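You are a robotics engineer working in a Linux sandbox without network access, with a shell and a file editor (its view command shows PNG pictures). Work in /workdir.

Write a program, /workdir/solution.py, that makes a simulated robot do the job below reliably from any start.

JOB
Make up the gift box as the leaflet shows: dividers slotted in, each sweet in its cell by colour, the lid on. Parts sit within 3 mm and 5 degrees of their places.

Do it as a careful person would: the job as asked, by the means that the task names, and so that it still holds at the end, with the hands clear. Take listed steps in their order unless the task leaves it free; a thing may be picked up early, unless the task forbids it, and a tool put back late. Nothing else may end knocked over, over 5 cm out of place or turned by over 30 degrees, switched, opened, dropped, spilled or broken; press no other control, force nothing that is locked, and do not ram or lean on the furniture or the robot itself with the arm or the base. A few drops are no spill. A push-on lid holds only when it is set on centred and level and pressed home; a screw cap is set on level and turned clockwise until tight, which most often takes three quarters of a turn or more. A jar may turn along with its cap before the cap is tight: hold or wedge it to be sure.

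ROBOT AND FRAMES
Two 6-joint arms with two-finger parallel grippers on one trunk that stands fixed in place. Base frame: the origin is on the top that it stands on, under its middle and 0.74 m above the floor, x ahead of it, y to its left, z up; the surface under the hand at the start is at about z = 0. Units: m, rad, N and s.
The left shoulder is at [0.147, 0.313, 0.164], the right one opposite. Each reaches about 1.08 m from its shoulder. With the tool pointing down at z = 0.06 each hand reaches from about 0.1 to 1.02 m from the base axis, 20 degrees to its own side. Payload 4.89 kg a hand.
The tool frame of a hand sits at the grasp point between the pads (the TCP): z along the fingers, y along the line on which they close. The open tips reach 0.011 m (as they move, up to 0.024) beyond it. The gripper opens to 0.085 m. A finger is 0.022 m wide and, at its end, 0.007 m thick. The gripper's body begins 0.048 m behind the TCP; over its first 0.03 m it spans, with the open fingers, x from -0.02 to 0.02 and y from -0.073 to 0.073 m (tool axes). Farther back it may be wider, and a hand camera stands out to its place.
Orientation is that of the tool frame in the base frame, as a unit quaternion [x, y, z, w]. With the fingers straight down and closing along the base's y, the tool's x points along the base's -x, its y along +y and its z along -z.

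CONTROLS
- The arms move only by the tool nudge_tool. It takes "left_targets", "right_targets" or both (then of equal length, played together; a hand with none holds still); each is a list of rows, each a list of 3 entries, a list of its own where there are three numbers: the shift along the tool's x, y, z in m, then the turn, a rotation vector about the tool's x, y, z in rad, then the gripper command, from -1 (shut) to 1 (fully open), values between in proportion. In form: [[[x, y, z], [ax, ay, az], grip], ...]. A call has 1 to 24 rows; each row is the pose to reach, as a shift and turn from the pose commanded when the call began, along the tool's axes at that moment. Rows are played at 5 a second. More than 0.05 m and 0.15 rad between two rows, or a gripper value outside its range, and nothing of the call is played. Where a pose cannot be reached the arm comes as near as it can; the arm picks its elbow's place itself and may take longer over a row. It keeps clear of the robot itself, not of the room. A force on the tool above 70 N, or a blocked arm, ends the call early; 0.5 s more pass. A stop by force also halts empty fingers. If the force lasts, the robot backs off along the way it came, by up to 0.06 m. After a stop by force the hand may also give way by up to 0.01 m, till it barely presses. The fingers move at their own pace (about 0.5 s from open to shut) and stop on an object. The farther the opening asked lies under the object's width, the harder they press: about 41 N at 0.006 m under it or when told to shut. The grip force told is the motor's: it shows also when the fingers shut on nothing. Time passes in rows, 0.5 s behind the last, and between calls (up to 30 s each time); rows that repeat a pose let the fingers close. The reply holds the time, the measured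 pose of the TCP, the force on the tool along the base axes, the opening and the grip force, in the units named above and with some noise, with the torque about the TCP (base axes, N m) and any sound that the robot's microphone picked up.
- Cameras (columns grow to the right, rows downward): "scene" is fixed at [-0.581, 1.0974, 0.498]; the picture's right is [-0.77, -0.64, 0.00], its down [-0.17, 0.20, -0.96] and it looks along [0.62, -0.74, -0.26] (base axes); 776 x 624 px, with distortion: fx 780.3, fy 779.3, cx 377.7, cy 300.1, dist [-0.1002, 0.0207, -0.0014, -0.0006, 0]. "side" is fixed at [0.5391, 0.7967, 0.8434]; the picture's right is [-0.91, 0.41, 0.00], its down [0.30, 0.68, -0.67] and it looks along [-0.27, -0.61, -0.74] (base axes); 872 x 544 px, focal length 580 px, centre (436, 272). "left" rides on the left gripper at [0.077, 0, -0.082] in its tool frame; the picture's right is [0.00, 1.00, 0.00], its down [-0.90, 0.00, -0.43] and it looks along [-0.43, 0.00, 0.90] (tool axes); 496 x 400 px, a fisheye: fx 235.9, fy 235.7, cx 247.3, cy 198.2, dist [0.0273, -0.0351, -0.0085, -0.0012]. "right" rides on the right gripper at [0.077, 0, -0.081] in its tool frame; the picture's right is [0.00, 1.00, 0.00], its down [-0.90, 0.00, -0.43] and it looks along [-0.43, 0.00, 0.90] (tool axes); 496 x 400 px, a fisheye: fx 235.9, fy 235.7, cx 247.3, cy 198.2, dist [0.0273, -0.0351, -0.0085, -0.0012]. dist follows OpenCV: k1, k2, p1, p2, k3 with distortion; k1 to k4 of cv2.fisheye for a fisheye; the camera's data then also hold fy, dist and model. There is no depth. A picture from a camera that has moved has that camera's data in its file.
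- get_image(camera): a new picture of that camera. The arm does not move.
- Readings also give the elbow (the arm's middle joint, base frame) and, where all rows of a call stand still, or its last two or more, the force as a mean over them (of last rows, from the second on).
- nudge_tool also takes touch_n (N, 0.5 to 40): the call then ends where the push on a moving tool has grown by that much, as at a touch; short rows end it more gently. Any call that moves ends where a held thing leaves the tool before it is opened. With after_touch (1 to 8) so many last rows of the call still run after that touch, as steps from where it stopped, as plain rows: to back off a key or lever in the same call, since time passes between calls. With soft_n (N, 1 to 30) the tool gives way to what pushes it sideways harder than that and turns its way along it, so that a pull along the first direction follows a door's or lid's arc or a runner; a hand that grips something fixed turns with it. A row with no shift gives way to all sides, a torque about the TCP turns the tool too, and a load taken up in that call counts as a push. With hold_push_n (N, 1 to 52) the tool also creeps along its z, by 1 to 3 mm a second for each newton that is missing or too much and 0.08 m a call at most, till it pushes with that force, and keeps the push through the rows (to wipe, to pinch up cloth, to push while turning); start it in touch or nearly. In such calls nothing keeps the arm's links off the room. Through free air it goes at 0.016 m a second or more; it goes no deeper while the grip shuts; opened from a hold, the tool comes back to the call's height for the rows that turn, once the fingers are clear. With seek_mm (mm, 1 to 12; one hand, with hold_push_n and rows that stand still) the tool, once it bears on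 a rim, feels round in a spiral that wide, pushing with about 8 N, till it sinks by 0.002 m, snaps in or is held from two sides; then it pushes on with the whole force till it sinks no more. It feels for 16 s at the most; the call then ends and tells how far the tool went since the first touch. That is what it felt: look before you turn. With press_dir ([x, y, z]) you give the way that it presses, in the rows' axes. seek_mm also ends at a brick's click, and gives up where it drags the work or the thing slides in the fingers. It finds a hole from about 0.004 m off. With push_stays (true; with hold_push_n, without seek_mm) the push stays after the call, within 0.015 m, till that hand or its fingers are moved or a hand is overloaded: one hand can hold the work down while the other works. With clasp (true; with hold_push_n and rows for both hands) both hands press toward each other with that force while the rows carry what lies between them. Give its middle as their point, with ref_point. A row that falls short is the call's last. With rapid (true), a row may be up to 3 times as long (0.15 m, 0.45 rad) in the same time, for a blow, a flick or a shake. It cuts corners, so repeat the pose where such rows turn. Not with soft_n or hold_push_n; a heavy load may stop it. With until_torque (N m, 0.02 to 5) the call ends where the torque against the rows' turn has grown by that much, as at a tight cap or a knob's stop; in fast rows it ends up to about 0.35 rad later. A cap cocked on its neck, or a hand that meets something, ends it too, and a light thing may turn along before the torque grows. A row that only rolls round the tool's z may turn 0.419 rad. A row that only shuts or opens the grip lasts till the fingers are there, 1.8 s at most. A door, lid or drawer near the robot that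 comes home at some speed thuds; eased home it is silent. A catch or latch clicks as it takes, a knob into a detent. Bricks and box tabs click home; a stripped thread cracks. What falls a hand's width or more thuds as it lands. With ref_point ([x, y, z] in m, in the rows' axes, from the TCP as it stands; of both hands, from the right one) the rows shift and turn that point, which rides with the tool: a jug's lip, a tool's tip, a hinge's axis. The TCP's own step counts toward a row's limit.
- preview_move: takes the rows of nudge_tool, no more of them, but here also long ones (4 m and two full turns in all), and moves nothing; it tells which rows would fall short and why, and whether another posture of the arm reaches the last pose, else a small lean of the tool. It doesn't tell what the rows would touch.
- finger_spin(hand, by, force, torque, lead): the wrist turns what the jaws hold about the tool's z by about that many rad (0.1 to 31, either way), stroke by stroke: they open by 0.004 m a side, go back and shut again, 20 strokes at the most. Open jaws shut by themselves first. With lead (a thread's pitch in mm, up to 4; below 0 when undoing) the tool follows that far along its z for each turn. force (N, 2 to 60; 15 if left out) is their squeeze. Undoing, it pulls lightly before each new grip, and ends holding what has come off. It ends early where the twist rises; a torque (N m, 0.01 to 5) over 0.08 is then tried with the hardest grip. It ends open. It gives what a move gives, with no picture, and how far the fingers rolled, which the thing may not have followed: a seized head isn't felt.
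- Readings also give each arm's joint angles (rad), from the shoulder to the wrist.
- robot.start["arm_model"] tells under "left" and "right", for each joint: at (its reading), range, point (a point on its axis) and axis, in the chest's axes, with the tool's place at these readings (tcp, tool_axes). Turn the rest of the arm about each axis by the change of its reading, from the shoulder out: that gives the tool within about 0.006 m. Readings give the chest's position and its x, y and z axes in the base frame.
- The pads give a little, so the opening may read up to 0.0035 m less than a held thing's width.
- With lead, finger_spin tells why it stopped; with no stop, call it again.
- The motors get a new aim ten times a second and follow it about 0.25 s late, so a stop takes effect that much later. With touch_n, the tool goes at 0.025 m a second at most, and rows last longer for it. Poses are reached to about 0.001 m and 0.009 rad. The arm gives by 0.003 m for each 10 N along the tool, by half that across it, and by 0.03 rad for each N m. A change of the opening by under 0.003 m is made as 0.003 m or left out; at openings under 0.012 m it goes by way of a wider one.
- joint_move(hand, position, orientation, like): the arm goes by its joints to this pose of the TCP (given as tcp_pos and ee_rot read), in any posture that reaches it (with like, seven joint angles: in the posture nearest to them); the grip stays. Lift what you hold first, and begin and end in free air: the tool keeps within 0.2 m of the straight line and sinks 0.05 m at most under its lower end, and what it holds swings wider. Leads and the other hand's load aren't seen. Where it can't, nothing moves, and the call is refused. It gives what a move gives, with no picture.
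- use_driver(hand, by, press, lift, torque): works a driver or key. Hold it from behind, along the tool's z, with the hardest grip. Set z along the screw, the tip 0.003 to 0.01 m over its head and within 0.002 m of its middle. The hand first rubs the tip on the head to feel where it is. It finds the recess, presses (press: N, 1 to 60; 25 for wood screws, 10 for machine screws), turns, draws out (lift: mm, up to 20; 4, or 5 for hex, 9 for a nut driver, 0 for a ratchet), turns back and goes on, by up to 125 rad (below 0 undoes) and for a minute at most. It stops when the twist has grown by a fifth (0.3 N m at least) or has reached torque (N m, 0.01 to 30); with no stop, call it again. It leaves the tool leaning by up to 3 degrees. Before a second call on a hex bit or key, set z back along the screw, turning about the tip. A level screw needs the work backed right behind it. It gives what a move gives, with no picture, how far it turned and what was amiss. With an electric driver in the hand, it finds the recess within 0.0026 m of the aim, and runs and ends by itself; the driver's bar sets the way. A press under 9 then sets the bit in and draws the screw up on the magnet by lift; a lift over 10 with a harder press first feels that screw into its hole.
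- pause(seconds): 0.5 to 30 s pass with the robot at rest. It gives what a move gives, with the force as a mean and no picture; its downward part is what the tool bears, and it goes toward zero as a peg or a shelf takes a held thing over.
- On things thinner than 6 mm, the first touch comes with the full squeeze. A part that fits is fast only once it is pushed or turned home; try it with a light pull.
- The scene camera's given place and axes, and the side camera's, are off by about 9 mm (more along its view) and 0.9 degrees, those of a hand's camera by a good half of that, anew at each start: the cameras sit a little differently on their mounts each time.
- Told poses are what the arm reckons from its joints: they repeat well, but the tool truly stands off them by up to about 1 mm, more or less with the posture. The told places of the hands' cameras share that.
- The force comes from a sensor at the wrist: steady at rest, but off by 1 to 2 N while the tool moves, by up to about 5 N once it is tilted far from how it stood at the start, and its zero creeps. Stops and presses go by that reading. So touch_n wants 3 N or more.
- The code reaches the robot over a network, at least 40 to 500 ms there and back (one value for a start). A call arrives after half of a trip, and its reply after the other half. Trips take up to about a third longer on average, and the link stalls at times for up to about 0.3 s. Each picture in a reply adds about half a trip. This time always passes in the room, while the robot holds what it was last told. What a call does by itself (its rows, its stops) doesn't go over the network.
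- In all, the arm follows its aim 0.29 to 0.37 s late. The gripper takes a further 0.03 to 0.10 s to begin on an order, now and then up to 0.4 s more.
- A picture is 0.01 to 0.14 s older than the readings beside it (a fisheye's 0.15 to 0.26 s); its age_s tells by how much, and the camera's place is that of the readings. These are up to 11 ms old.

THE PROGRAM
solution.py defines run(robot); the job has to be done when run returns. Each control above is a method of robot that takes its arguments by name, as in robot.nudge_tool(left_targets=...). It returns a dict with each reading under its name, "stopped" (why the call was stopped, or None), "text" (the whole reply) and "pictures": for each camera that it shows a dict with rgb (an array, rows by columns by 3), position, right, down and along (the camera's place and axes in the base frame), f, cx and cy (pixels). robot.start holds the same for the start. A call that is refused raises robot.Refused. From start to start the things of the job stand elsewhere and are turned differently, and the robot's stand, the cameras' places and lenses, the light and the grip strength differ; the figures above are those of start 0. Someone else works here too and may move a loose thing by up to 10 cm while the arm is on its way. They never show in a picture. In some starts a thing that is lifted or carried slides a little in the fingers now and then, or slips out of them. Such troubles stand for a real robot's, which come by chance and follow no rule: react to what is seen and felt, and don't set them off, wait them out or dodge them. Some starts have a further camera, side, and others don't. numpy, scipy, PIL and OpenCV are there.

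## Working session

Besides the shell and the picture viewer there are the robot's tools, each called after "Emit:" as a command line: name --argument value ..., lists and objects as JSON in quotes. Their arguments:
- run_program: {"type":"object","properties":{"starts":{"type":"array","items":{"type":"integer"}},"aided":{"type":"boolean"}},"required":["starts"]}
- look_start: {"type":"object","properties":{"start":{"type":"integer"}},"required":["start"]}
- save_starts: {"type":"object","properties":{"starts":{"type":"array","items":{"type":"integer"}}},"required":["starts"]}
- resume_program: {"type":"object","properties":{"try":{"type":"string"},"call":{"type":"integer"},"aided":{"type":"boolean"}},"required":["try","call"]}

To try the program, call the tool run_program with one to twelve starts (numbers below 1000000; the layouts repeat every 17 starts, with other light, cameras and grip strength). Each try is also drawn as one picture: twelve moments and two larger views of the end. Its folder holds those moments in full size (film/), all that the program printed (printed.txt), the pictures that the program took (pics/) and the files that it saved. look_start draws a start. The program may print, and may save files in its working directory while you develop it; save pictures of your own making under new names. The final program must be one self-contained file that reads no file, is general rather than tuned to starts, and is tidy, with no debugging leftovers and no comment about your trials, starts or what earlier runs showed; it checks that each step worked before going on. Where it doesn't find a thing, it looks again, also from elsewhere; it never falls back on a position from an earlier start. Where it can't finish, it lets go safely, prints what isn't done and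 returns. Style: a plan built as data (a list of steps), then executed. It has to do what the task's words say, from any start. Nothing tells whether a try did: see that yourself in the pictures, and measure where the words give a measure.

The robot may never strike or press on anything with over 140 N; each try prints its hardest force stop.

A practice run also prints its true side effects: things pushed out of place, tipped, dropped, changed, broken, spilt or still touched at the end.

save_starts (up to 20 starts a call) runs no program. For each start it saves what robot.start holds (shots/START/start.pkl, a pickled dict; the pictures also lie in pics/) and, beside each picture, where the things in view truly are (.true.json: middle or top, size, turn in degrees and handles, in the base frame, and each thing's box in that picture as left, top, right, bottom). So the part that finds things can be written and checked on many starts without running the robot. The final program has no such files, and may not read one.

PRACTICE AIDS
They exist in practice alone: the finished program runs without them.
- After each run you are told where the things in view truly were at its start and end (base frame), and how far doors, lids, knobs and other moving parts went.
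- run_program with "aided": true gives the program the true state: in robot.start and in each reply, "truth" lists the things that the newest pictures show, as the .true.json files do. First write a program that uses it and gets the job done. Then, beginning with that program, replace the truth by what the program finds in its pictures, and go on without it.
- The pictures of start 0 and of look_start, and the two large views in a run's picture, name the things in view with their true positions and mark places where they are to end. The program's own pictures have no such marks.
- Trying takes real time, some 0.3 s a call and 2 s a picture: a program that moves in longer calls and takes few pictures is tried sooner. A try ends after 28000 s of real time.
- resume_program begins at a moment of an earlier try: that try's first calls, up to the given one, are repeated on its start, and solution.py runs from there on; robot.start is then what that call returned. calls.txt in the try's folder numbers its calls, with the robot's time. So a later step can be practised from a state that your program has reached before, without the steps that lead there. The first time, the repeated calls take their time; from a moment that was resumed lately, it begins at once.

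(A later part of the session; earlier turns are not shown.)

```bash
cd /workdir; ls; ls src; wc -l src/*.py job.py logwrap.py build.sh; cat build.sh; cat src/a_head.py; cat src/b_view.py
```

```text
__pycache__
base.py
build.sh
calls.py
dev.py
dump.py
exp.py
exp2.py
fit0.py
geo.py
held.py
job.py
lib.py
logwrap.py
mont.py
pics
pics.py
resume.py
runs
shots
solution.py
src
start0
t.py
t2.py
v
a_head.py
b_view.py
c_box.py
c_stray.py
d_sweets.py
e_tumbled.py
m_hand.py
  116 src/a_head.py
  213 src/b_view.py
  147 src/c_box.py
  100 src/c_stray.py
   66 src/d_sweets.py
   95 src/e_tumbled.py
  104 src/m_hand.py
  481 job.py
   35 logwrap.py
    3 build.sh
 1360 total
#!/bin/bash
# build.sh MAIN : library + MAIN + logging
cd /workdir; cat src/[a-m]_*.py > lib.py; cat lib.py $1 logwrap.py > solution.py; python3 -m py_compile solution.py
"""Makes up the gift box as its leaflet shows: dividers, sweets, lid."""
from dataclasses import dataclass, replace
from itertools import permutations, product

import cv2
import numpy as np
from scipy.ndimage import map_coordinates
from scipy.spatial.transform import Rotation

# Sizes of the parts, in m. A part's x is its long side, its z points up.
BOX_HALF = np.array([0.111, 0.099])
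BOX_INNER = np.array([0.103, 0.091])
BOX_RIM = 0.046
BOX_FLOOR = 0.006
GROOVE = np.array([0.035, 0.031])
CELL = 2 * GROOVE
DIVIDER_HALF = {"long": 0.106, "short": 0.094}
DIVIDER_HEIGHT = 0.024
DIVIDER_THICK = 0.004
RACK_FLOOR = 0.008
PLUG_HALF = np.array([0.1025, 0.0905])
PLUG_WIDTH = 0.01
PLUG_DEPTH = 0.006
LID_TOP = 0.009
HANDLE_HALF = np.array([0.034, 0.007])
HANDLE_TOP = 0.031
SWEET_HEIGHT = 0.031
SWEET_WIDTH = 0.04
TRAY_FLOOR = 0.004

UP = np.array([0.0, 0.0, 1.0])


# ---------------------------------------------------------------- geometry

def wrap(angle, period=2 * np.pi):
    return (angle + period / 2) % period - period / 2


def turn(vector):
    return Rotation.from_rotvec(vector).as_matrix()


def turn_vector(matrix):
    return Rotation.from_matrix(matrix).as_rotvec()


def apart(one, other):
    """The distance of two points, seen from above."""
    return float(np.hypot(one[0] - other[0], one[1] - other[1]))


def heading(yaw):
    return np.array([np.cos(yaw), np.sin(yaw), 0.0])


@dataclass(frozen=True)
class Frame:
    """A place and three axes."""
    pos: np.ndarray
    rot: np.ndarray

    @staticmethod
    def flat(x, y, yaw, z=0.0):
        return Frame(np.array([x, y, z], float), turn(yaw * UP))

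    @property
    def yaw(self):
        return np.arctan2(self.rot[1, 0], self.rot[0, 0])

    def facing(self, yaw):
        """The same place of a part that looks alike from both ends, with its x nearest to that yaw."""
        return self if np.cos(self.yaw - yaw) > 0 else self @ Frame.flat(0, 0, np.pi)

    def to_world(self, points):
        return np.asarray(points) @ self.rot.T + self.pos

    def to_local(self, points):
        return (np.asarray(points) - self.pos) @ self.rot

    def __matmul__(self, other):
        return Frame(self.to_world(other.pos), self.rot @ other.rot)

    def inverse(self):
        return Frame(-self.pos @ self.rot, self.rot.T)

    def moved(self, step):
        """Shifted by step[:3] and turned by step[3:6], along its own axes."""
        return Frame(self.to_world(step[:3]), self.rot @ turn(step[3:6]))


@dataclass(frozen=True)
class Pose:
    """A tool pose. The fingers point down, leaning by `lean` toward the heading `yaw`;
    the hand's camera lies on the side opposite that heading. The yaw is not wrapped."""
    pos: np.ndarray
    yaw: float
    lean: float = 0.0

    @staticmethod
    def of(frame, rough_yaw):
        closing, fingers = frame.rot[:, 1], frame.rot[:, 2]
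        yaw = rough_yaw + wrap(np.arctan2(-closing[0], closing[1]) - rough_yaw)
        return Pose(frame.pos, yaw, np.arctan2(fingers @ heading(yaw), -fingers[2]))

    @property
    def frame(self):
        rot = turn(self.yaw * UP) @ turn([0, -self.lean, 0]) @ np.diag([-1.0, 1.0, -1.0])
        return Frame(np.asarray(self.pos, float), rot)

    def shifted(self, step):
        return replace(self, pos=self.pos + np.asarray(step))

    def at_height(self, z):
        return replace(self, pos=np.array([self.pos[0], self.pos[1], z]))


# ---------------------------------------------------------------- pictures

GREY = np.float32([0.3, 0.5, 0.2])
WOODY = np.float32([0.0, 1.0, -0.7])
RED = np.float32([1.0, -1.0, 0.0])


def picture_axes(picture):
    axes = np.array([picture["right"], picture["down"], picture["along"]]).T
    return Rotation.from_matrix(axes).as_matrix()


class Camera:
    """A hand's camera: how it sits on the tool, as told and as measured."""

    def __init__(self, picture, tool):
        self.told = tool.inverse() @ Frame(np.asarray(picture["position"]), picture_axes(picture))
        self.mount = self.told
        self.calibrated = False


class View:
    """One fisheye picture, with the tool's pose at that time."""

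    def __init__(self, picture, camera, tcp, opening):
        self.camera = camera
        self.rgb = cv2.GaussianBlur(picture["rgb"].astype(np.float32), (0, 0), 0.6)
        self.grey = self.rgb @ GREY
        self.log = np.log(self.rgb + 8)
        self.focal = np.array([picture["f"], picture["fy"]])
        self.centre = np.array([picture["cx"], picture["cy"]])
        self.dist = picture["dist"]
        self.tool = Frame(np.asarray(tcp, float), picture_axes(picture) @ camera.told.rot.T)
        self.clear = self._clear_pixels(opening)

    @property
    def eye(self):
        return self.tool @ self.camera.mount

    def _radius(self, angle):
        k, a2 = self.dist, angle * angle
        return angle * (1 + a2 * (k[0] + a2 * (k[1] + a2 * (k[2] + a2 * k[3]))))

    def project(self, points, eye=None):
        q = (eye or self.eye).to_local(points)
        r = np.maximum(np.hypot(q[..., 0], q[..., 1]), 1e-9)
        angle = np.minimum(np.arctan2(r, q[..., 2]), 1.35)
        return q[..., :2] * (self._radius(angle) / r)[..., None] * self.focal + self.centre

    def rays(self, pixels):
        d = (np.asarray(pixels, float) - self.centre) / self.focal
        r = np.maximum(np.linalg.norm(d, axis=-1), 1e-9)
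        table = np.linspace(0, 1.35, 400)
        angle = np.interp(r, self._radius(table), table)
        local = np.concatenate([d * (np.sin(angle) / r)[..., None], np.cos(angle)[..., None]], -1)
        return local @ self.eye.rot.T

    def on_plane(self, pixels, z):
        rays, origin = self.rays(pixels), self.eye.pos
        return origin + rays * ((z - origin[2]) / np.minimum(rays[..., 2], -1e-3))[..., None]

    def _clear_pixels(self, opening):
        """True where the picture shows the room, not the gripper or the lens's rim."""
        rows, cols = self.grey.shape
        mask = np.zeros((rows, cols), np.uint8)
        cv2.circle(mask, tuple(int(v) for v in self.centre), int(cols / 2) - 6, 1, -1)
        mask[:3], mask[-3:] = 0, 0
        pad, tip = opening / 2, tip_reach(opening)
        margin = 0.001 if self.camera.calibrated else 0.005
        solids = [(0.011, [(pad, tip), (pad + 0.007, tip), (pad + 0.007, tip - 0.04), (pad, tip - 0.04)]),
                  (0.008, [(pad, tip - 0.006), (pad + 0.013, tip - 0.006), (pad + 0.013, tip - 0.04)]),
                  (0.02, [(pad, tip - 0.04), (pad + 0.013, tip - 0.04), (0.02, -0.07), (0.006, -0.07)]),
                  (0.014, [(pad + 0.01, tip - 0.038), (pad + 0.032, tip - 0.047), (pad + 0.036, -0.085),
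                           (0.02, -0.085)]),
                  (0.02, [(0, -0.062), (0.05, -0.062), (0.05, -0.1), (0, -0.1)])]
        for half, corners in solids:
            for side in (1, -1):
                points = [(x, side * y + dy, z + margin) for y, z in corners
                          for x in (half + margin, -half) for dy in (-margin, margin)]
                pixels = self.project(np.array(points), self.camera.mount)
                cv2.fillConvexPoly(mask, cv2.convexHull(pixels.astype(np.int32)), 0)
        return mask.astype(bool)

    def sees(self, pixels):
        rows, cols = self.clear.shape
        u, v = np.rint(pixels[..., 0]).astype(int), np.rint(pixels[..., 1]).astype(int)
        return self.clear[np.clip(v, 0, rows - 1), np.clip(u, 0, cols - 1)]

    def from_above(self, frame, half, cell, image=None):
        """The picture laid onto the xy plane of `frame`, and where that is valid.
        Columns run along its x and rows along its y, both from -half to half."""
        ticks = np.arange(-round(half / cell), round(half / cell) + 1) * cell
        x, y = np.meshgrid(ticks, ticks)
        pixels = self.project(frame.to_world(np.stack([x, y, 0 * x], -1))).astype(np.float32)
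        flat = cv2.remap(self.rgb if image is None else image, pixels[..., 0], pixels[..., 1], cv2.INTER_LINEAR)
        return flat, self.sees(pixels)


def tip_reach(opening):
    """How far the finger tips stand beyond the TCP."""
    return np.sqrt(0.0571 ** 2 - (opening / 2 - 0.005) ** 2) - 0.0325


# ---------------------------------------------------------------- fitting outlines to pictures

class Outline:
    """Edges of a part as sample points. A segment is given by its two ends, the way toward its
    brighter side, and the normals of a face that has to look at the camera and of one that must not.
    Brightness is the mix `tint` of red, green and blue."""

    def __init__(self, segments, tint=GREY, spacing=0.004):
        samples = []
        for group, (start, end, bright, shown, hidden) in enumerate(segments):
            length = np.linalg.norm(end - start)
            for t in np.linspace(0, 1, max(3, round(length / spacing) + 1)):
                samples.append([start + t * (end - start), (end - start) / length, bright, shown, hidden, [group] * 3])
        self.points, self.along, self.bright, self.shown, self.hidden, group = np.array(samples).transpose(1, 0, 2)
        self.group = group[:, 0].astype(int)
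        self.tint = tint


@dataclass
class Matches:
    view: View
    points: np.ndarray
    pixels: np.ndarray
    normals: np.ndarray
    group: np.ndarray
    visible: int

    def misses(self, frame, eye, bloom):
        drawn = self.view.project(frame.to_world(self.points), eye)
        return ((drawn - self.pixels) * self.normals).sum(1) - bloom


def match_edges(view, outline, frame, reach):
    """Looks for each visible sample's edge within `reach` pixels across it."""
    points = frame.to_world(outline.points)
    pixels = view.project(points)
    along = view.project(points + 1e-4 * outline.along @ frame.rot.T) - pixels
    along /= np.linalg.norm(along, axis=1, keepdims=True) + 1e-12
    normals = along[:, ::-1] * [-1, 1]
    bright = view.project(points + 1e-4 * outline.bright @ frame.rot.T) - pixels
    normals *= np.where((bright * normals).sum(1) < 0, -1, 1)[:, None]
    to_eye = frame.to_local(view.eye.pos) - outline.points
    facing = ((to_eye * outline.shown).sum(1) > 0) & ((to_eye * outline.hidden).sum(1) <= 0)
    shown = facing & view.sees(pixels + 2 * normals) & view.sees(pixels - 2 * normals)
    pixels, along, normals = pixels[shown], along[shown], normals[shown]
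    if not shown.any():
        return Matches(view, outline.points[shown], pixels, normals, outline.group[shown], 0)

    offsets = np.arange(-reach - 1, reach + 1.01, 0.25)
    profile = 0
    for slide in (-1, 0, 1):
        spots = (pixels[:, None] + offsets[:, None] * normals[:, None] + slide * along[:, None]).astype(np.float32)
        profile = profile + cv2.remap(view.rgb, spots[..., 0], spots[..., 1], cv2.INTER_CUBIC) / 3
    change = profile[:, 5:] - profile[:, :-5]
    slope = change @ outline.tint
    offsets = (offsets[5:] + offsets[:-5]) / 2
    best = np.clip(slope.argmax(1), 1, len(offsets) - 2)
    before, peak, after = (slope[np.arange(len(best)), best + k] for k in (-1, 0, 1))
    where = offsets[best] + 0.125 * (before - after) / np.minimum(before - 2 * peak + after, -1e-6)
    found = (peak > 3.5) & (peak >= before) & (peak >= after)
    return Matches(view, outline.points[shown][found], (pixels + where[:, None] * normals)[found],
                   normals[found], outline.group[shown][found], int(shown.sum()))


def robust_solve(misses, spread, scale, rounds=4):
    """Gauss-Newton from zero with Cauchy weights; `spread` is each unknown's prior range."""
    spread = np.asarray(spread, float)
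    x = np.zeros(len(spread))
    free = np.flatnonzero(spread)
    for _ in range(rounds):
        r = misses(x)
        jacobian = np.stack([(misses(x + 1e-6 * np.eye(len(x))[k]) - r) / 1e-6 for k in free], 1)
        weighted = jacobian / (1 + (r / scale) ** 2)[:, None]
        prior = np.diag((scale / spread[free]) ** 2)
        x[free] -= np.linalg.solve(weighted.T @ jacobian + prior, weighted.T @ r + prior @ x[free])
    return x


@dataclass
class Fit:
    frame: Frame
    support: float
    count: int


ON_TABLE = (0.02, 0.02, 0, 0, 0, 0.2)


def fit_outline(views, outline, frame, freedom=ON_TABLE, reaches=(6, 3, 2, 1.5), calibrate=False):
    """Moves `frame` till the outline lies on the pictures' edges. With `calibrate`, the mount of
    the views' camera is fitted too. The support is the share of visible samples that agree."""
    camera = views[0].camera
    spread = [*freedom, 0.3] + [0.005 * calibrate] * 3 + [0.01 * calibrate] * 3
    for reach in reaches:
        matches = [match_edges(view, outline, frame, reach) for view in views]

        def misses(x):
            part, mount = frame.moved(x[:6]), camera.mount.moved(x[7:])
            return np.concatenate([m.misses(part, m.view.tool @ mount, x[6]) for m in matches])

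        if sum(len(m.points) for m in matches) < 10:
            return Fit(frame, 0.0, 0)
        x = robust_solve(misses, spread, max(reach / 4, 0.35))
        count = int((np.abs(misses(x)) < 0.8).sum())
        frame = frame.moved(x[:6])
        if calibrate:
            camera.mount = camera.mount.moved(x[7:])
    return Fit(frame, count / sum(m.visible for m in matches), count)
```

```bash
cd /workdir; cat src/c_box.py; cat src/c_stray.py
```

```text
# ---------------------------------------------------------------- the parts' outlines

AXES = np.eye(3)
SIDES = [(axis, sign * AXES[axis], AXES[1 - axis]) for axis in (0, 1) for sign in (1, -1)]


def box_outline(with_floor):
    segments = []
    for axis, out, along in SIDES:
        length, groove = BOX_INNER[1 - axis] - 0.005, GROOVE[1 - axis]
        outer = out * BOX_HALF[axis] + BOX_RIM * UP
        segments.append((outer - length * along, outer + length * along, -out, UP, -UP))
        for a, b in ((-length, -groove - 0.006), (0.006 - groove, groove - 0.006), (groove + 0.006, length)):
            for z, bright in ((BOX_RIM, out), (BOX_FLOOR, -out))[:1 + with_floor]:
                inner = out * BOX_INNER[axis] + z * UP
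                segments.append((inner + a * along, inner + b * along, bright, -out, -UP))
    return Outline(segments)


def block_segments(half, bottom, top):
    """The silhouette of a dark block."""
    segments = []
    for axis, out, along in SIDES:
        middle, reach = out * half[axis], along * (half[1 - axis] - min(half) / 2)
        segments.append((middle + top * UP - reach, middle + top * UP + reach, out, UP, out))
        segments.append((middle + bottom * UP - reach, middle + bottom * UP + reach, out, out, -UP))
    return segments


def divider_outline(half):
    segments = block_segments((half, DIVIDER_THICK / 2), 0, DIVIDER_HEIGHT)
    for end in (AXES[0], -AXES[0]):
        for face in (AXES[1], -AXES[1]):
            foot = end * half + face * DIVIDER_THICK / 2
            segments.append((foot + 0.003 * UP, foot + (DIVIDER_HEIGHT - 0.003) * UP, end, face, end))
    return Outline(segments, WOODY)


def lid_outline():
    segments = []
    for axis, out, along in SIDES:
        reach = along * (PLUG_HALF[1 - axis] - PLUG_WIDTH - 0.002)
        for inset, bright in ((0, -out), (PLUG_WIDTH, out)):
            middle = out * (PLUG_HALF[axis] - inset) + PLUG_DEPTH * UP
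            segments.append((middle - reach, middle + reach, bright, UP, -UP))
    return Outline(segments + block_segments(HANDLE_HALF, LID_TOP, HANDLE_TOP))


EMPTY_BOX = box_outline(True)
BOX_TOP = box_outline(False)
LID = lid_outline()
DIVIDER = {kind: divider_outline(half) for kind, half in DIVIDER_HALF.items()}


# ---------------------------------------------------------------- finding parts

CELL_SIZE = 0.002


def find_bars(view, feature, centre, radius, z, bars, width, contrast, count):
    """Where thin bars, high in the picture `feature`, lie on the plane at height z. Each bar is
    (x, y, half length in x, half length in y, weight). Gives scores and frames, best first."""
    margin = max(np.hypot(abs(x) + dx, abs(y) + dy) for x, y, dx, dy, _ in bars)
    flat, seen = view.from_above(Frame.flat(*centre[:2], 0, z), radius + margin, CELL_SIZE, feature)
    size, kernel = len(flat), int(width / CELL_SIZE) | 1
    ticks = (np.arange(size) - size // 2) * CELL_SIZE
    within = np.hypot(*np.meshgrid(ticks, ticks)) < radius
    found = []
    for yaw in np.radians(np.arange(0, 180, 3)):
        warp = cv2.getRotationMatrix2D((size // 2, size // 2), np.degrees(yaw), 1)
        turned = cv2.warpAffine(flat, warp, (size, size))
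        valid = cv2.warpAffine(seen.astype(np.float32), warp, (size, size))
        ridges = [valid * np.tanh(cv2.morphologyEx(cv2.blur(turned, smooth), cv2.MORPH_TOPHAT, across) / contrast)
                  for smooth, across in (((3, 1), np.ones((kernel, 1))), ((1, 3), np.ones((1, kernel))))]
        score = 0
        for x, y, dx, dy, weight in bars:
            mean = cv2.blur(ridges[int(dy > dx)], (int(2 * dx / CELL_SIZE) | 1, int(2 * dy / CELL_SIZE) | 1))
            score = score + weight * np.roll(mean, (-round(y / CELL_SIZE), -round(x / CELL_SIZE)), (0, 1))
        peaks = np.argwhere(within & (score > 0.25) & (score == cv2.dilate(score, np.ones((9, 15)))))
        for row, col in peaks:
            x, y, _ = Frame.flat(*centre[:2], yaw).to_world([ticks[col], ticks[row], 0])
            found.append((score[row, col], x, y, yaw))
    best = []
    for score, x, y, yaw in sorted(found, reverse=True):
        frame = Frame.flat(x, y, yaw)
        if not any(alike(frame, other, margin) for _, other in best):
            best.append((score, frame))
            if len(best) == count:
                break
    return best


def alike(one, other, length):
    along, across, _ = np.abs(one.to_local(other.pos))
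    return along < length and across < 0.017 and abs(wrap(one.yaw - other.yaw, np.pi)) < 0.35


def stopped_bar(half, half_width, beyond):
    return [(0, 0, half, half_width, 1.0)] + [(s * (half + beyond), 0, beyond - 0.004, half_width, -0.3) for s in (1, -1)]


def best_fit(view, outline, frames, least_support, least_count):
    freedom = ON_TABLE if view.camera.calibrated else (0.02, 0.02, 0.006, 0.015, 0.015, 0.2)
    fits = [fit_outline([view], outline, frame, freedom) for frame in frames]
    fits = [fit for fit in fits if fit.support > least_support and fit.count > least_count]
    return max(fits, key=lambda fit: fit.count, default=None)


def find_box(view, centre, radius):
    x, y = (BOX_HALF + BOX_INNER) / 2
    bars = [(s * x, 0, 0.002, y, 0.25) for s in (1, -1)] + [(0, s * y, x, 0.002, 0.25) for s in (1, -1)]
    frames = [frame for _, frame in find_bars(view, view.log[..., 1], centre, radius, BOX_RIM, bars, 0.018, 0.2, 5)]
    slack = BOX_HALF[0] - BOX_HALF[1]
    frames += [frame @ Frame.flat(sx * slack, sy * slack, np.pi / 2)
               for frame in frames[:1] for sx in (1, -1) for sy in (1, -1)]
    return best_fit(view, BOX_TOP, frames, 0.7, 90)


def find_lid(view, centre, radius):
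    bars = stopped_bar(HANDLE_HALF[0], 0.006, 0.012)
    handles = find_bars(view, view.log @ RED, centre, radius, HANDLE_TOP - 0.005, bars, 0.04, 0.6, 6)
    return best_fit(view, LID, [frame for _, frame in handles], 0.5, 110)


def redness(view, frame):
    """How much redder than its surroundings the top of a divider at `frame` is."""
    along = np.linspace(-0.08, 0.08, 40)[:, None] * AXES[0]
    means = []
    for offset in (DIVIDER_HEIGHT * UP, 0.015 * AXES[1], -0.015 * AXES[1]):
        pixels = view.project(frame.to_world(along + offset))
        u, v = np.rint(pixels[view.sees(pixels)]).astype(int).T
        means.append(np.median(view.log[v, u] @ RED) if len(u) else 0.0)
    return means[0] - max(means[1:])


def find_dividers(view, kind, centre, radius):
    """Scores and frames of the dividers of this kind that stand upright in their holder."""
    bars = stopped_bar(DIVIDER_HALF[kind], 0.002, 0.01)
    feature = {"long": 1.5, "short": -1.0}[kind] * view.log @ RED - np.log(np.maximum(view.rgb @ WOODY, 0) + 10)
    found = []
    for score, frame in find_bars(view, feature, centre, radius, RACK_FLOOR + 0.018, bars, 0.026, 0.6, 6):
        fit = fit_outline([view], DIVIDER[kind], replace(frame, pos=frame.pos + RACK_FLOOR * UP))
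        if score > 0.4 and fit.support > 0.6 and (redness(view, fit.frame) > 0.1) == (kind == "long"):
            found.append((score, fit.frame))
    return found


# ---------------------------------------------------------------- dividers that have fallen

def slab_outline(kind):
    """A divider's silhouette from any side."""
    half = np.array([DIVIDER_HALF[kind], DIVIDER_THICK / 2, DIVIDER_HEIGHT / 2])
    segments = []
    for i, j, k in permutations(range(3)):
        for shown, hidden in product((AXES[i], -AXES[i]), (AXES[j], -AXES[j])):
            middle, reach = (shown + hidden + UP) * half, AXES[k] * (half[k] - 0.001)
            segments.append((middle - reach, middle + reach, shown + hidden, shown, hidden))
    return Outline(segments, -0.6 * DIVIDER_TINT[kind])


DIVIDER_TINT = {"long": np.float32([1, -2, 1]), "short": np.float32([-1, 0, 1])}
SLAB = {kind: slab_outline(kind) for kind in DIVIDER_HALF}
ANY_WAY = (0.01, 0.01, 0.01, 0.3, 0.1, 0.1)


def middle_of(divider):
    return divider.to_world(DIVIDER_HEIGHT / 2 * UP)


def trace_axis(views, ridges, half, guesses):
    """Moves guesses of a bar's two ends till the bar lies on the ridges in all pictures."""
    random = np.random.default_rng(0)
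    ticks = np.r_[np.linspace(-half + 0.003, half - 0.003, 16), -half - 0.008, half + 0.008]
    weights = np.r_[np.ones(16), -1.5, -1.5]
    for _ in range(8):
        middles, ways = guesses.mean(1), guesses[:, 1] - guesses[:, 0]
        ways /= np.linalg.norm(ways, axis=1, keepdims=True)
        points = middles[:, None] + ticks[:, None] * ways[:, None]
        scores = -500 * np.maximum(-points[:, :16, 2].min(1), 0)
        for view, ridge in zip(views, ridges):
            pixels = view.project(points).astype(np.float32)
            scores += cv2.remap(ridge, pixels[..., 0], pixels[..., 1], cv2.INTER_LINEAR) @ weights
        best = np.argsort(-scores)[:60]
        ends = (middles[best, None] + np.array([[-half], [half]]) * ways[best, None]).reshape(-1, 6)
        guesses = random.multivariate_normal(ends.mean(0), 2 * np.cov(ends.T) + 1e-6 * np.eye(6), 600).reshape(-1, 2, 3)
    return ends.mean(0).reshape(2, 3)


def find_strays(views, kind, centre, radius):
    """Fits of the dividers of this kind, however they lie, from pictures taken from several sides."""
    half, random = DIVIDER_HALF[kind], np.random.default_rng(0)
    features = [cv2.blur(view.log, (2, 2)) @ DIVIDER_TINT[kind] for view in views]
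    ridges = [cv2.GaussianBlur(view.clear * np.tanh(cv2.morphologyEx(feature, cv2.MORPH_TOPHAT, np.ones((35, 35))) / 0.4),
                               (0, 0), 2.5).astype(np.float32) for view, feature in zip(views, features)]
    axes, fits = [], []
    for view, feature in zip(views, features):
        for _, bar in find_bars(view, feature, centre, radius, 0.025, stopped_bar(half, 0.003, 0.012), 0.05, 0.4, 3):
            ends = bar.to_world([[-half, 0, 0.025], [half, 0, 0.025]])
            guesses = view.on_plane(view.project(ends), random.uniform(0, 0.08, (2000, 2)))
            guesses += random.normal(0, 0.004, guesses.shape) + random.normal(0, 0.01, (2000, 1, 1)) * bar.rot[:, 0]
            start, end = trace_axis(views, ridges, half, guesses)
            if all(np.abs(start + end - a - b).max() > 0.008 for a, b in axes):
                axes.append((start, end))
    for start, end in axes:
        way = (end - start) / np.linalg.norm(end - start)
        for roll in np.radians([0, 35, 90, 145]):
            rot = Rotation.from_euler("ZYX", [np.arctan2(way[1], way[0]), -np.arcsin(way[2]), roll]).as_matrix()
            frame = Frame((start + end) / 2 - DIVIDER_HEIGHT / 2 * rot[:, 2], rot)
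            fits.append(fit_outline(views, SLAB[kind], frame, ANY_WAY, (7, 5, 3, 2, 1.5)))
    strays = []
    for fit in sorted(fits, key=lambda fit: -fit.support):
        if fit.support > 0.45 and all(np.linalg.norm(middle_of(fit.frame) - middle_of(other.frame)) > 0.02 for other in strays):
            strays.append(fit)
    return strays


def notch_side(views, kind, divider):
    """Above zero if the divider's notches open toward its z, below zero if they open the other way."""
    notch, total = GROOVE[int(kind == "short")], 0.0
    for view in views:
        for x, (z, side) in product((notch, -notch), ((0.02, 1), (0.004, -1))):
            pixels = view.project(divider.to_world([[x + dx, 0, z + dz] for dx in (0, 0.007, -0.007)
                                                    for dz in (-0.002, 0, 0.002)])).astype(np.float32)[None]
            if view.sees(pixels).all():
                gap, *flanks = cv2.remap(view.log, pixels[..., 0], pixels[..., 1], cv2.INTER_LINEAR).reshape(3, 3, 3).mean(1)
                total += side * min(np.linalg.norm(gap - flank) for flank in flanks)
    return total


def end_shift(view, kind, divider):
    """How far the divider's end at -x lies from where it is expected, along its x; None if it doesn't show."""
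    shifts = np.arange(-0.014, 0.014, 0.00025)
    points = [[(x - DIVIDER_HALF[kind], y, DIVIDER_HEIGHT) for x in shifts] for y in (-0.0055, -0.0007, 0.0007, 0.0055)]
    pixels = view.project(divider.to_world(points)).astype(np.float32)
    left, one, other, right = cv2.blur(cv2.remap(view.log, pixels[..., 0], pixels[..., 1], cv2.INTER_CUBIC), (3, 1))
    top, gap = (one + other) / 2, 7
    stands_out = np.minimum(np.linalg.norm(top - left, axis=1), np.linalg.norm(top - right, axis=1))
    change = np.linalg.norm(top[2 * gap:] - top[:-2 * gap], axis=1)
    score = (np.minimum(change, stands_out[2 * gap:]) - stands_out[:-2 * gap]) * view.sees(pixels[1, gap:-gap])
    best = score.argmax()
    if score[best] < 0.08:
        return None
    window = top[max(best - 2, 0):best + 2 * gap + 3]
    level = (window - window[0]) @ (window[-1] - window[0]) / np.sum((window[-1] - window[0]) ** 2)
    return shifts[max(best - 2, 0)] + 0.00025 * (np.sum(1 - np.clip(level, 0, 1)) - 0.5)
```

```bash
cd /workdir; cat src/d_sweets.py; cat src/e_tumbled.py; cat src/m_hand.py; cat logwrap.py
```

```text
# Each sweet has a dot on its top. Per colour, in log colour: the dot against the dough,
# and the dough's red and blue against its green. Brightness counts little, as shadows change it.
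SWEET_LOOKS = {"pink": ((0.06, 0.34, -0.42), (0.44, 0.06)),
               "green": ((0.0, -0.43, 0.0), (-0.18, -0.74)),
               "purple": ((0.08, 0.36, -0.11), (0.33, 0.41)),
               "white": ((0.41, -0.46, -0.53), (0.03, -0.07)),
               "yellow": ((-0.32, -0.04, 0.14), (0.17, -1.08))}
SHADE_PROOF = np.float32(np.eye(3) - 0.25)
CHROMA = np.float32([[1, 0], [-1, -1], [0, 1]])


@dataclass(eq=False)
class Sweet:
    colour: str
    top: np.ndarray
    contrast: float


def off_tint(chroma, tint):
    """How far a colour is from the tint, which may be paler or deeper."""
    depth = np.clip(chroma @ tint / np.dot(tint, tint), 0.4, 1.35)
    return np.linalg.norm(chroma - depth[..., None] * tint, axis=-1)


def ring_of(image, radius):
    angles = np.arange(8) * np.pi / 4
    return np.array([np.roll(image, (round(radius * np.sin(a)), round(radius * np.cos(a))), (0, 1)) for a in angles])


def dot_middle(view, rough, way):
    flat, _ = view.from_above(Frame.flat(*rough[:2], 0, rough[2]), 0.0065, 0.00025, view.log)
    ticks = (np.arange(len(flat)) - len(flat) // 2) * 0.00025
    x, y = np.meshgrid(ticks, ticks)
    level, reach = flat @ SHADE_PROOF @ way, np.hypot(x, y)
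    low, high = np.median(level[reach > 0.006]), np.median(level[reach < 0.002])
    weight = np.clip(3 * (level - low) / max(high - low, 0.05) - 1, 0, 1) * (reach < 0.006) + 1e-6
    return rough + np.array([(weight * x).sum(), (weight * y).sum(), 0]) / weight.sum()


def find_sweets(view, centre, radius, z):
    """The upright sweets whose tops are at about height z, the clearest first."""
    plane = Frame.flat(*centre[:2], 0, z)
    flat, seen = view.from_above(plane, radius + 0.015, 0.001, view.log)
    flat = cv2.blur(flat, (3, 3)) @ SHADE_PROOF
    seen = cv2.erode(seen.astype(np.uint8), np.ones((11, 11))) > 0
    near = ring_of(flat, 7)
    dough = np.median(near, 0)
    chroma = dough @ CHROMA
    even = np.sort(np.linalg.norm(ring_of(flat, 12) @ CHROMA - chroma, axis=-1), 0)[4] < 0.25
    found = []
    for colour, (mark, tint) in SWEET_LOOKS.items():
        way = np.float32(mark / np.dot(mark, mark))
        contrast = flat @ way - (near @ way).max(0)
        peaks = (contrast > 0.3) & (contrast == cv2.dilate(contrast, np.ones((11, 11))))
        for row, col in np.argwhere(peaks & seen & even & (off_tint(chroma, tint) < 0.14)):
            change = flat[row, col] - dough[row, col]
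            rough = plane.to_world([(col - len(flat) // 2) * 0.001, (row - len(flat) // 2) * 0.001, 0])
            if change @ way > 0.8 * np.linalg.norm(change) * np.linalg.norm(way) and apart(rough, centre) < radius:
                found.append(Sweet(colour, dot_middle(view, rough, way), contrast[row, col]))
    sweets = []
    for sweet in sorted(found, key=lambda sweet: -sweet.contrast):
        if all(apart(sweet.top, other.top) > 0.03 for other in sweets):
            sweets.append(sweet)
    return sweets


# ---------------------------------------------------------------- sweets that have fallen

def sweet_surface():
    """Points on a sweet about its middle, their normals, and whether they lie on its cup."""
    profile = np.array([(0, 0), (8, 0), (16, 0), (18, 6), (20, 12), (19.5, 18), (17, 23.5), (12, 28), (5, 30.5)]) / 1000
    samples = []
    for low, high in zip(profile, profile[1:]):
        (radius, z), (dr, dz) = (low + high) / 2, (high - low) / np.linalg.norm(high - low)
        for angle in np.linspace(0, 2 * np.pi, round(radius / 0.001), endpoint=False):
            samples.append([*(radius * heading(angle) + (z - SWEET_HEIGHT / 2) * UP),
                            *(dz * heading(angle) - dr * UP), z < 0.012])
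    samples = np.array(samples)
    return samples[:, :3], samples[:, 3:6], samples[:, 6] > 0


SWEET_POINTS, SWEET_NORMALS, ON_CUP = sweet_surface()


@dataclass
class Tumbled:
    middle: np.ndarray
    axis: np.ndarray
    score: float

    @property
    def tilt(self):
        return np.arccos(np.clip(self.axis[2], -1, 1))


def sweet_map(view, colour):
    """Per pixel: how much it looks like this dough, like a cup and like this dot, then its colour."""
    mark, tint = SWEET_LOOKS[colour]
    log = cv2.GaussianBlur(view.log, (0, 0), 0.7)
    chroma, light = log @ CHROMA, log[..., 1] - np.median(log[..., 1][view.clear])
    dough = np.exp(-(off_tint(chroma, tint) / 0.2) ** 2)
    if colour == "white":
        dough *= np.clip((light + 0.3) / 0.3, 0, 1)
    cup = np.exp(-(off_tint(chroma, (0.12, -0.12)) / 0.22) ** 2) * np.clip((-0.1 - light) / 0.3, 0, 1)
    level = log @ SHADE_PROOF @ np.float32(mark / np.dot(mark, mark))
    dot = np.clip(cv2.morphologyEx(level, cv2.MORPH_TOPHAT, np.ones((13, 13))), 0, 1)
    return (np.dstack([dough, cup, dot, log]) * view.clear[..., None]).astype(np.float32)


def sweet_scores(views, maps, middles, axes):
    """How well sweets at these places, with these axes, would explain the pictures."""
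    first = np.cross(axes, [0.6, 0.8, 0.01])
    first /= np.linalg.norm(first, axis=1, keepdims=True)
    turns = np.stack([first, np.cross(axes, first), axes], 1)
    points, normals = middles[:, None] + SWEET_POINTS @ turns, SWEET_NORMALS @ turns
    total = 0
    for view, image in zip(views, maps):
        def at(spots):
            pixels = view.project(spots).astype(np.float32)
            u, v = np.clip(np.rint(pixels).astype(int), 0, np.array(image.shape[1::-1]) - 1).transpose(2, 0, 1)
            return image[v, u]

        sight = view.eye.pos - middles
        sight /= np.linalg.norm(sight, axis=1, keepdims=True)
        facing = (normals * sight[:, None]).sum(2)
        inner, outer = at(points - 0.0015 * normals), at(points + 0.0025 * normals)
        match = np.where(ON_CUP, inner[..., 1], inner[..., 0])
        contrast = match * np.tanh(np.linalg.norm(inner[..., 3:] - outer[..., 3:], axis=2) / 0.4)
        front, rim = np.maximum(facing, 0), np.maximum(0.35 - np.abs(facing), 0)
        dot = at((middles + SWEET_HEIGHT / 2 * axes)[:, None])[:, 0, 2]
        total = total + (0.5 * (front * match).sum(1) / front.sum(1) + 0.5 * (rim * contrast).sum(1) / rim.sum(1)
                         + 0.15 * (dot - 0.4) * np.clip(3 * (axes * sight).sum(1), 0, 1))
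    return total / len(views)


def find_tumbled(views, colour, centre, radius):
    """The sweets of this colour, however they lie, from pictures taken from several sides."""
    random = np.random.default_rng(0)
    maps = [sweet_map(view, colour) for view in views]
    heights, blobs = np.arange(0.016, 0.06, 0.007), []
    for z in heights:
        flats = [view.from_above(Frame.flat(*centre[:2], 0, z), radius, CELL_SIZE, image[..., 0] + 0.7 * image[..., 1])[0]
                 for view, image in zip(views, maps)]
        blobs.append(np.mean([cv2.blur(flat, (15, 15)) - 0.7 * cv2.blur(flat, (35, 35)) for flat in flats], 0))
    blob, found = np.max(blobs, 0), []
    peaks = np.argwhere((blob > 0.15) & (blob == cv2.dilate(blob, np.ones((13, 13)))))
    for row, col in sorted(peaks, key=lambda peak: -blob[tuple(peak)])[:10]:
        x, y = centre[:2] + (np.array([col, row]) - len(blob) // 2) * CELL_SIZE
        z = heights[np.argmax([layer[row, col] for layer in blobs])]
        guesses = np.c_[random.normal([x, y, z], [0.004, 0.004, 0.007], (800, 3)), random.normal(size=(800, 3))]
        for _ in range(9):
            guesses[:, 3:] /= np.linalg.norm(guesses[:, 3:], axis=1, keepdims=True)
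            guesses[:, 2] = np.maximum(guesses[:, 2], SWEET_HEIGHT / 2)
            scores = sweet_scores(views, maps, guesses[:, :3], guesses[:, 3:])
            best = guesses[np.argsort(-scores)[:25]]
            guesses = random.multivariate_normal(best.mean(0), 1.5 * np.cov(best.T) + np.diag([1e-7] * 3 + [1e-3] * 3), 250)
        middle, axis = best.mean(0).reshape(2, 3)
        found.append(Tumbled(middle, axis / np.linalg.norm(axis), scores.max()))
    return sorted(found, key=lambda sweet: -sweet.score)


# ---------------------------------------------------------------- the hands

FULL_OPENING = 0.085


class Trouble(Exception):
    """A step did not go as it should."""


class Hand:
    def __init__(self, robot, side):
        self.robot, self.side = robot, side
        self.sign = 1 if side == "left" else -1
        self.base = np.array(robot.start["arm_model"][side]["point"][0]) * [1, 1, 0]
        self.asked_opening = FULL_OPENING
        self._read(robot.start)
        self.camera = Camera(robot.start["pictures"][side], self.tool)

    def _read(self, reply):
        def reading(name):
            return np.array(reply[f"{self.side}_{name}"], float)

        self.tool = Frame(reading("tcp_pos"), Rotation.from_quat(reading("ee_rot")).as_matrix())
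        self.force = reading("mean force" if f"{self.side}_mean force" in reply else "wrist_force")
        self.torque = reading("torque")
        self.opening, self.squeeze = float(reading("width")), float(reading("grip_force"))
        self.stopped = reply["stopped"]
        joints = reading("joint angles")
        self.pose = Pose.of(self.tool, self.sign * (joints[6] - joints[0]))

    def neutral_yaw(self, pos):
        """The yaw at which the last joint stands in the middle of its range."""
        x, y = (np.asarray(pos) - self.base)[:2]
        return np.arctan2(y, x) + self.sign * np.arcsin(min(1.0, 0.134 / np.hypot(x, y)))

    def easy_yaw(self, pos, yaw, period=np.pi):
        neutral = self.neutral_yaw(pos)
        return neutral + wrap(yaw - neutral, period)

    def _row(self, frame, origin):
        grip = float(np.clip(2 * self.asked_opening / FULL_OPENING - 1, -1, 1))
        step = origin.inverse() @ frame
        return [step.pos.tolist(), turn_vector(step.rot).tolist(), grip]

    def _play(self, rows, **options):
        self._read(self.robot.nudge_tool(**{self.side + "_targets": rows}, **options))
        if self.stopped:
            raise Trouble(f"the {self.side} hand was stopped: {self.stopped}")

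    def _path(self, poses, stride, swing):
        path, last = [], self.pose
        for pose in poses:
            turned = abs(pose.yaw - last.yaw) + abs(pose.lean - last.lean)
            count = max(1, int(np.ceil(max(np.linalg.norm(pose.pos - last.pos) / stride, turned / swing))))
            for t in np.arange(1, count + 1) / count:
                path.append(Pose(last.pos + t * (pose.pos - last.pos), last.yaw + t * (pose.yaw - last.yaw),
                                 last.lean + t * (pose.lean - last.lean)))
            last = pose
        return path

    def can_go(self, *poses):
        rows = [self._row(pose.frame, self.tool) for pose in self._path(poses, 0.4, 0.8)]
        return "fall short" not in self.robot.preview_move(**{self.side + "_targets": rows})["text"]

    def go(self, *poses, stride=0.03, **options):
        """Moves through the poses on straight lines."""
        path, origin = self._path(poses, stride, 0.11), self.tool
        while path:
            part, path = path[:22], path[22:]
            rows = [self._row(pose.frame, origin) for pose in part]
            self._play(rows + rows[-1:] * (not path), **options)
            origin = part[-1].frame
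        if self.off(poses[-1]) > 0.008:
            raise Trouble(f"the {self.side} hand fell short of {poses[-1].pos.round(3)}")

    def off(self, pose):
        """How far the tool, or a point 0.1 m beside it, is from where it would be at that pose."""
        turned = np.hypot(pose.yaw - self.pose.yaw, pose.lean - self.pose.lean)
        return np.hypot(np.linalg.norm(pose.pos - self.pose.pos), 0.1 * turned)

    def settle(self, pose, tolerance=0.0008):
        """Goes to a pose nearby, and corrects till it is there as exactly as the arm can."""
        for attempt in range(5):
            if self.off(pose) < tolerance + 0.0001 * attempt:
                return
            self.go(pose, stride=0.01)

    def nudge(self, steps):
        """Plays steps (x, y, z, yaw), each along the base's axes and from where the tool stands now."""
        self._play([self._row(Frame(self.tool.pos + step[:3], turn(step[3] * UP) @ self.tool.rot), self.tool)
                    for step in np.asarray(steps, float)])

    def lower(self, depth):
        self.nudge([(0, 0, -depth, 0)] * 3)

    def set_opening(self, opening):
        self.asked_opening = opening
        self.lower(0)

    def look(self):
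        picture = self.robot.get_image(camera=self.side)["pictures"][self.side]
        return View(picture, self.camera, self.tool.pos, self.opening)

# ---- development logging ----
import pickle as _pk, traceback as _tb
class _Log:
    def __init__(s, robot):
        s._r = robot; s.log = []; s.Refused = robot.Refused; s.n = 0
        s.start = robot.start; s._add('start', {}, robot.start)
    def _add(s, name, kw, r):
        q = {k: v for k, v in r.items() if k != 'pictures'}
        q['pictures'] = {c: dict(p, rgb=cv2.imencode('.png', p['rgb'])[1]) for c, p in r.get('pictures', {}).items() if c in ('left', 'right') or name != 'start'}
        s.log.append((name, kw, q))
    def __getattr__(s, name):
        f = getattr(s._r, name)
        def g(**kw):
            s.n += 1
            try: r = f(**kw)
            except s.Refused as e:
                print('REFUSED', name, e); raise
            s._add(name, kw, r)
            return r
        return g
_NOTES = []
def note(*a):
    def f(x):
        if isinstance(x, np.ndarray): return np.array2string(x, precision=3 if np.abs(x).max() < 0.5 else 1, suppress_small=True, separator=',').replace(' ', '')
        if isinstance(x, (float, np.floating)): return f'{x:.3f}'
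        if isinstance(x, tuple): return ' '.join(map(f, x))
        return str(x)
    _NOTES.append(f'{len(LOG.log) - 1} ' + f(a))
_run = run
def run(robot):
    global LOG
    LOG = _Log(robot)
    try: _run(LOG)
    finally: _pk.dump(LOG.log, open('log.pkl', 'wb')); open('notes.txt', 'w').write('\n'.join(_NOTES) + '\n')
```

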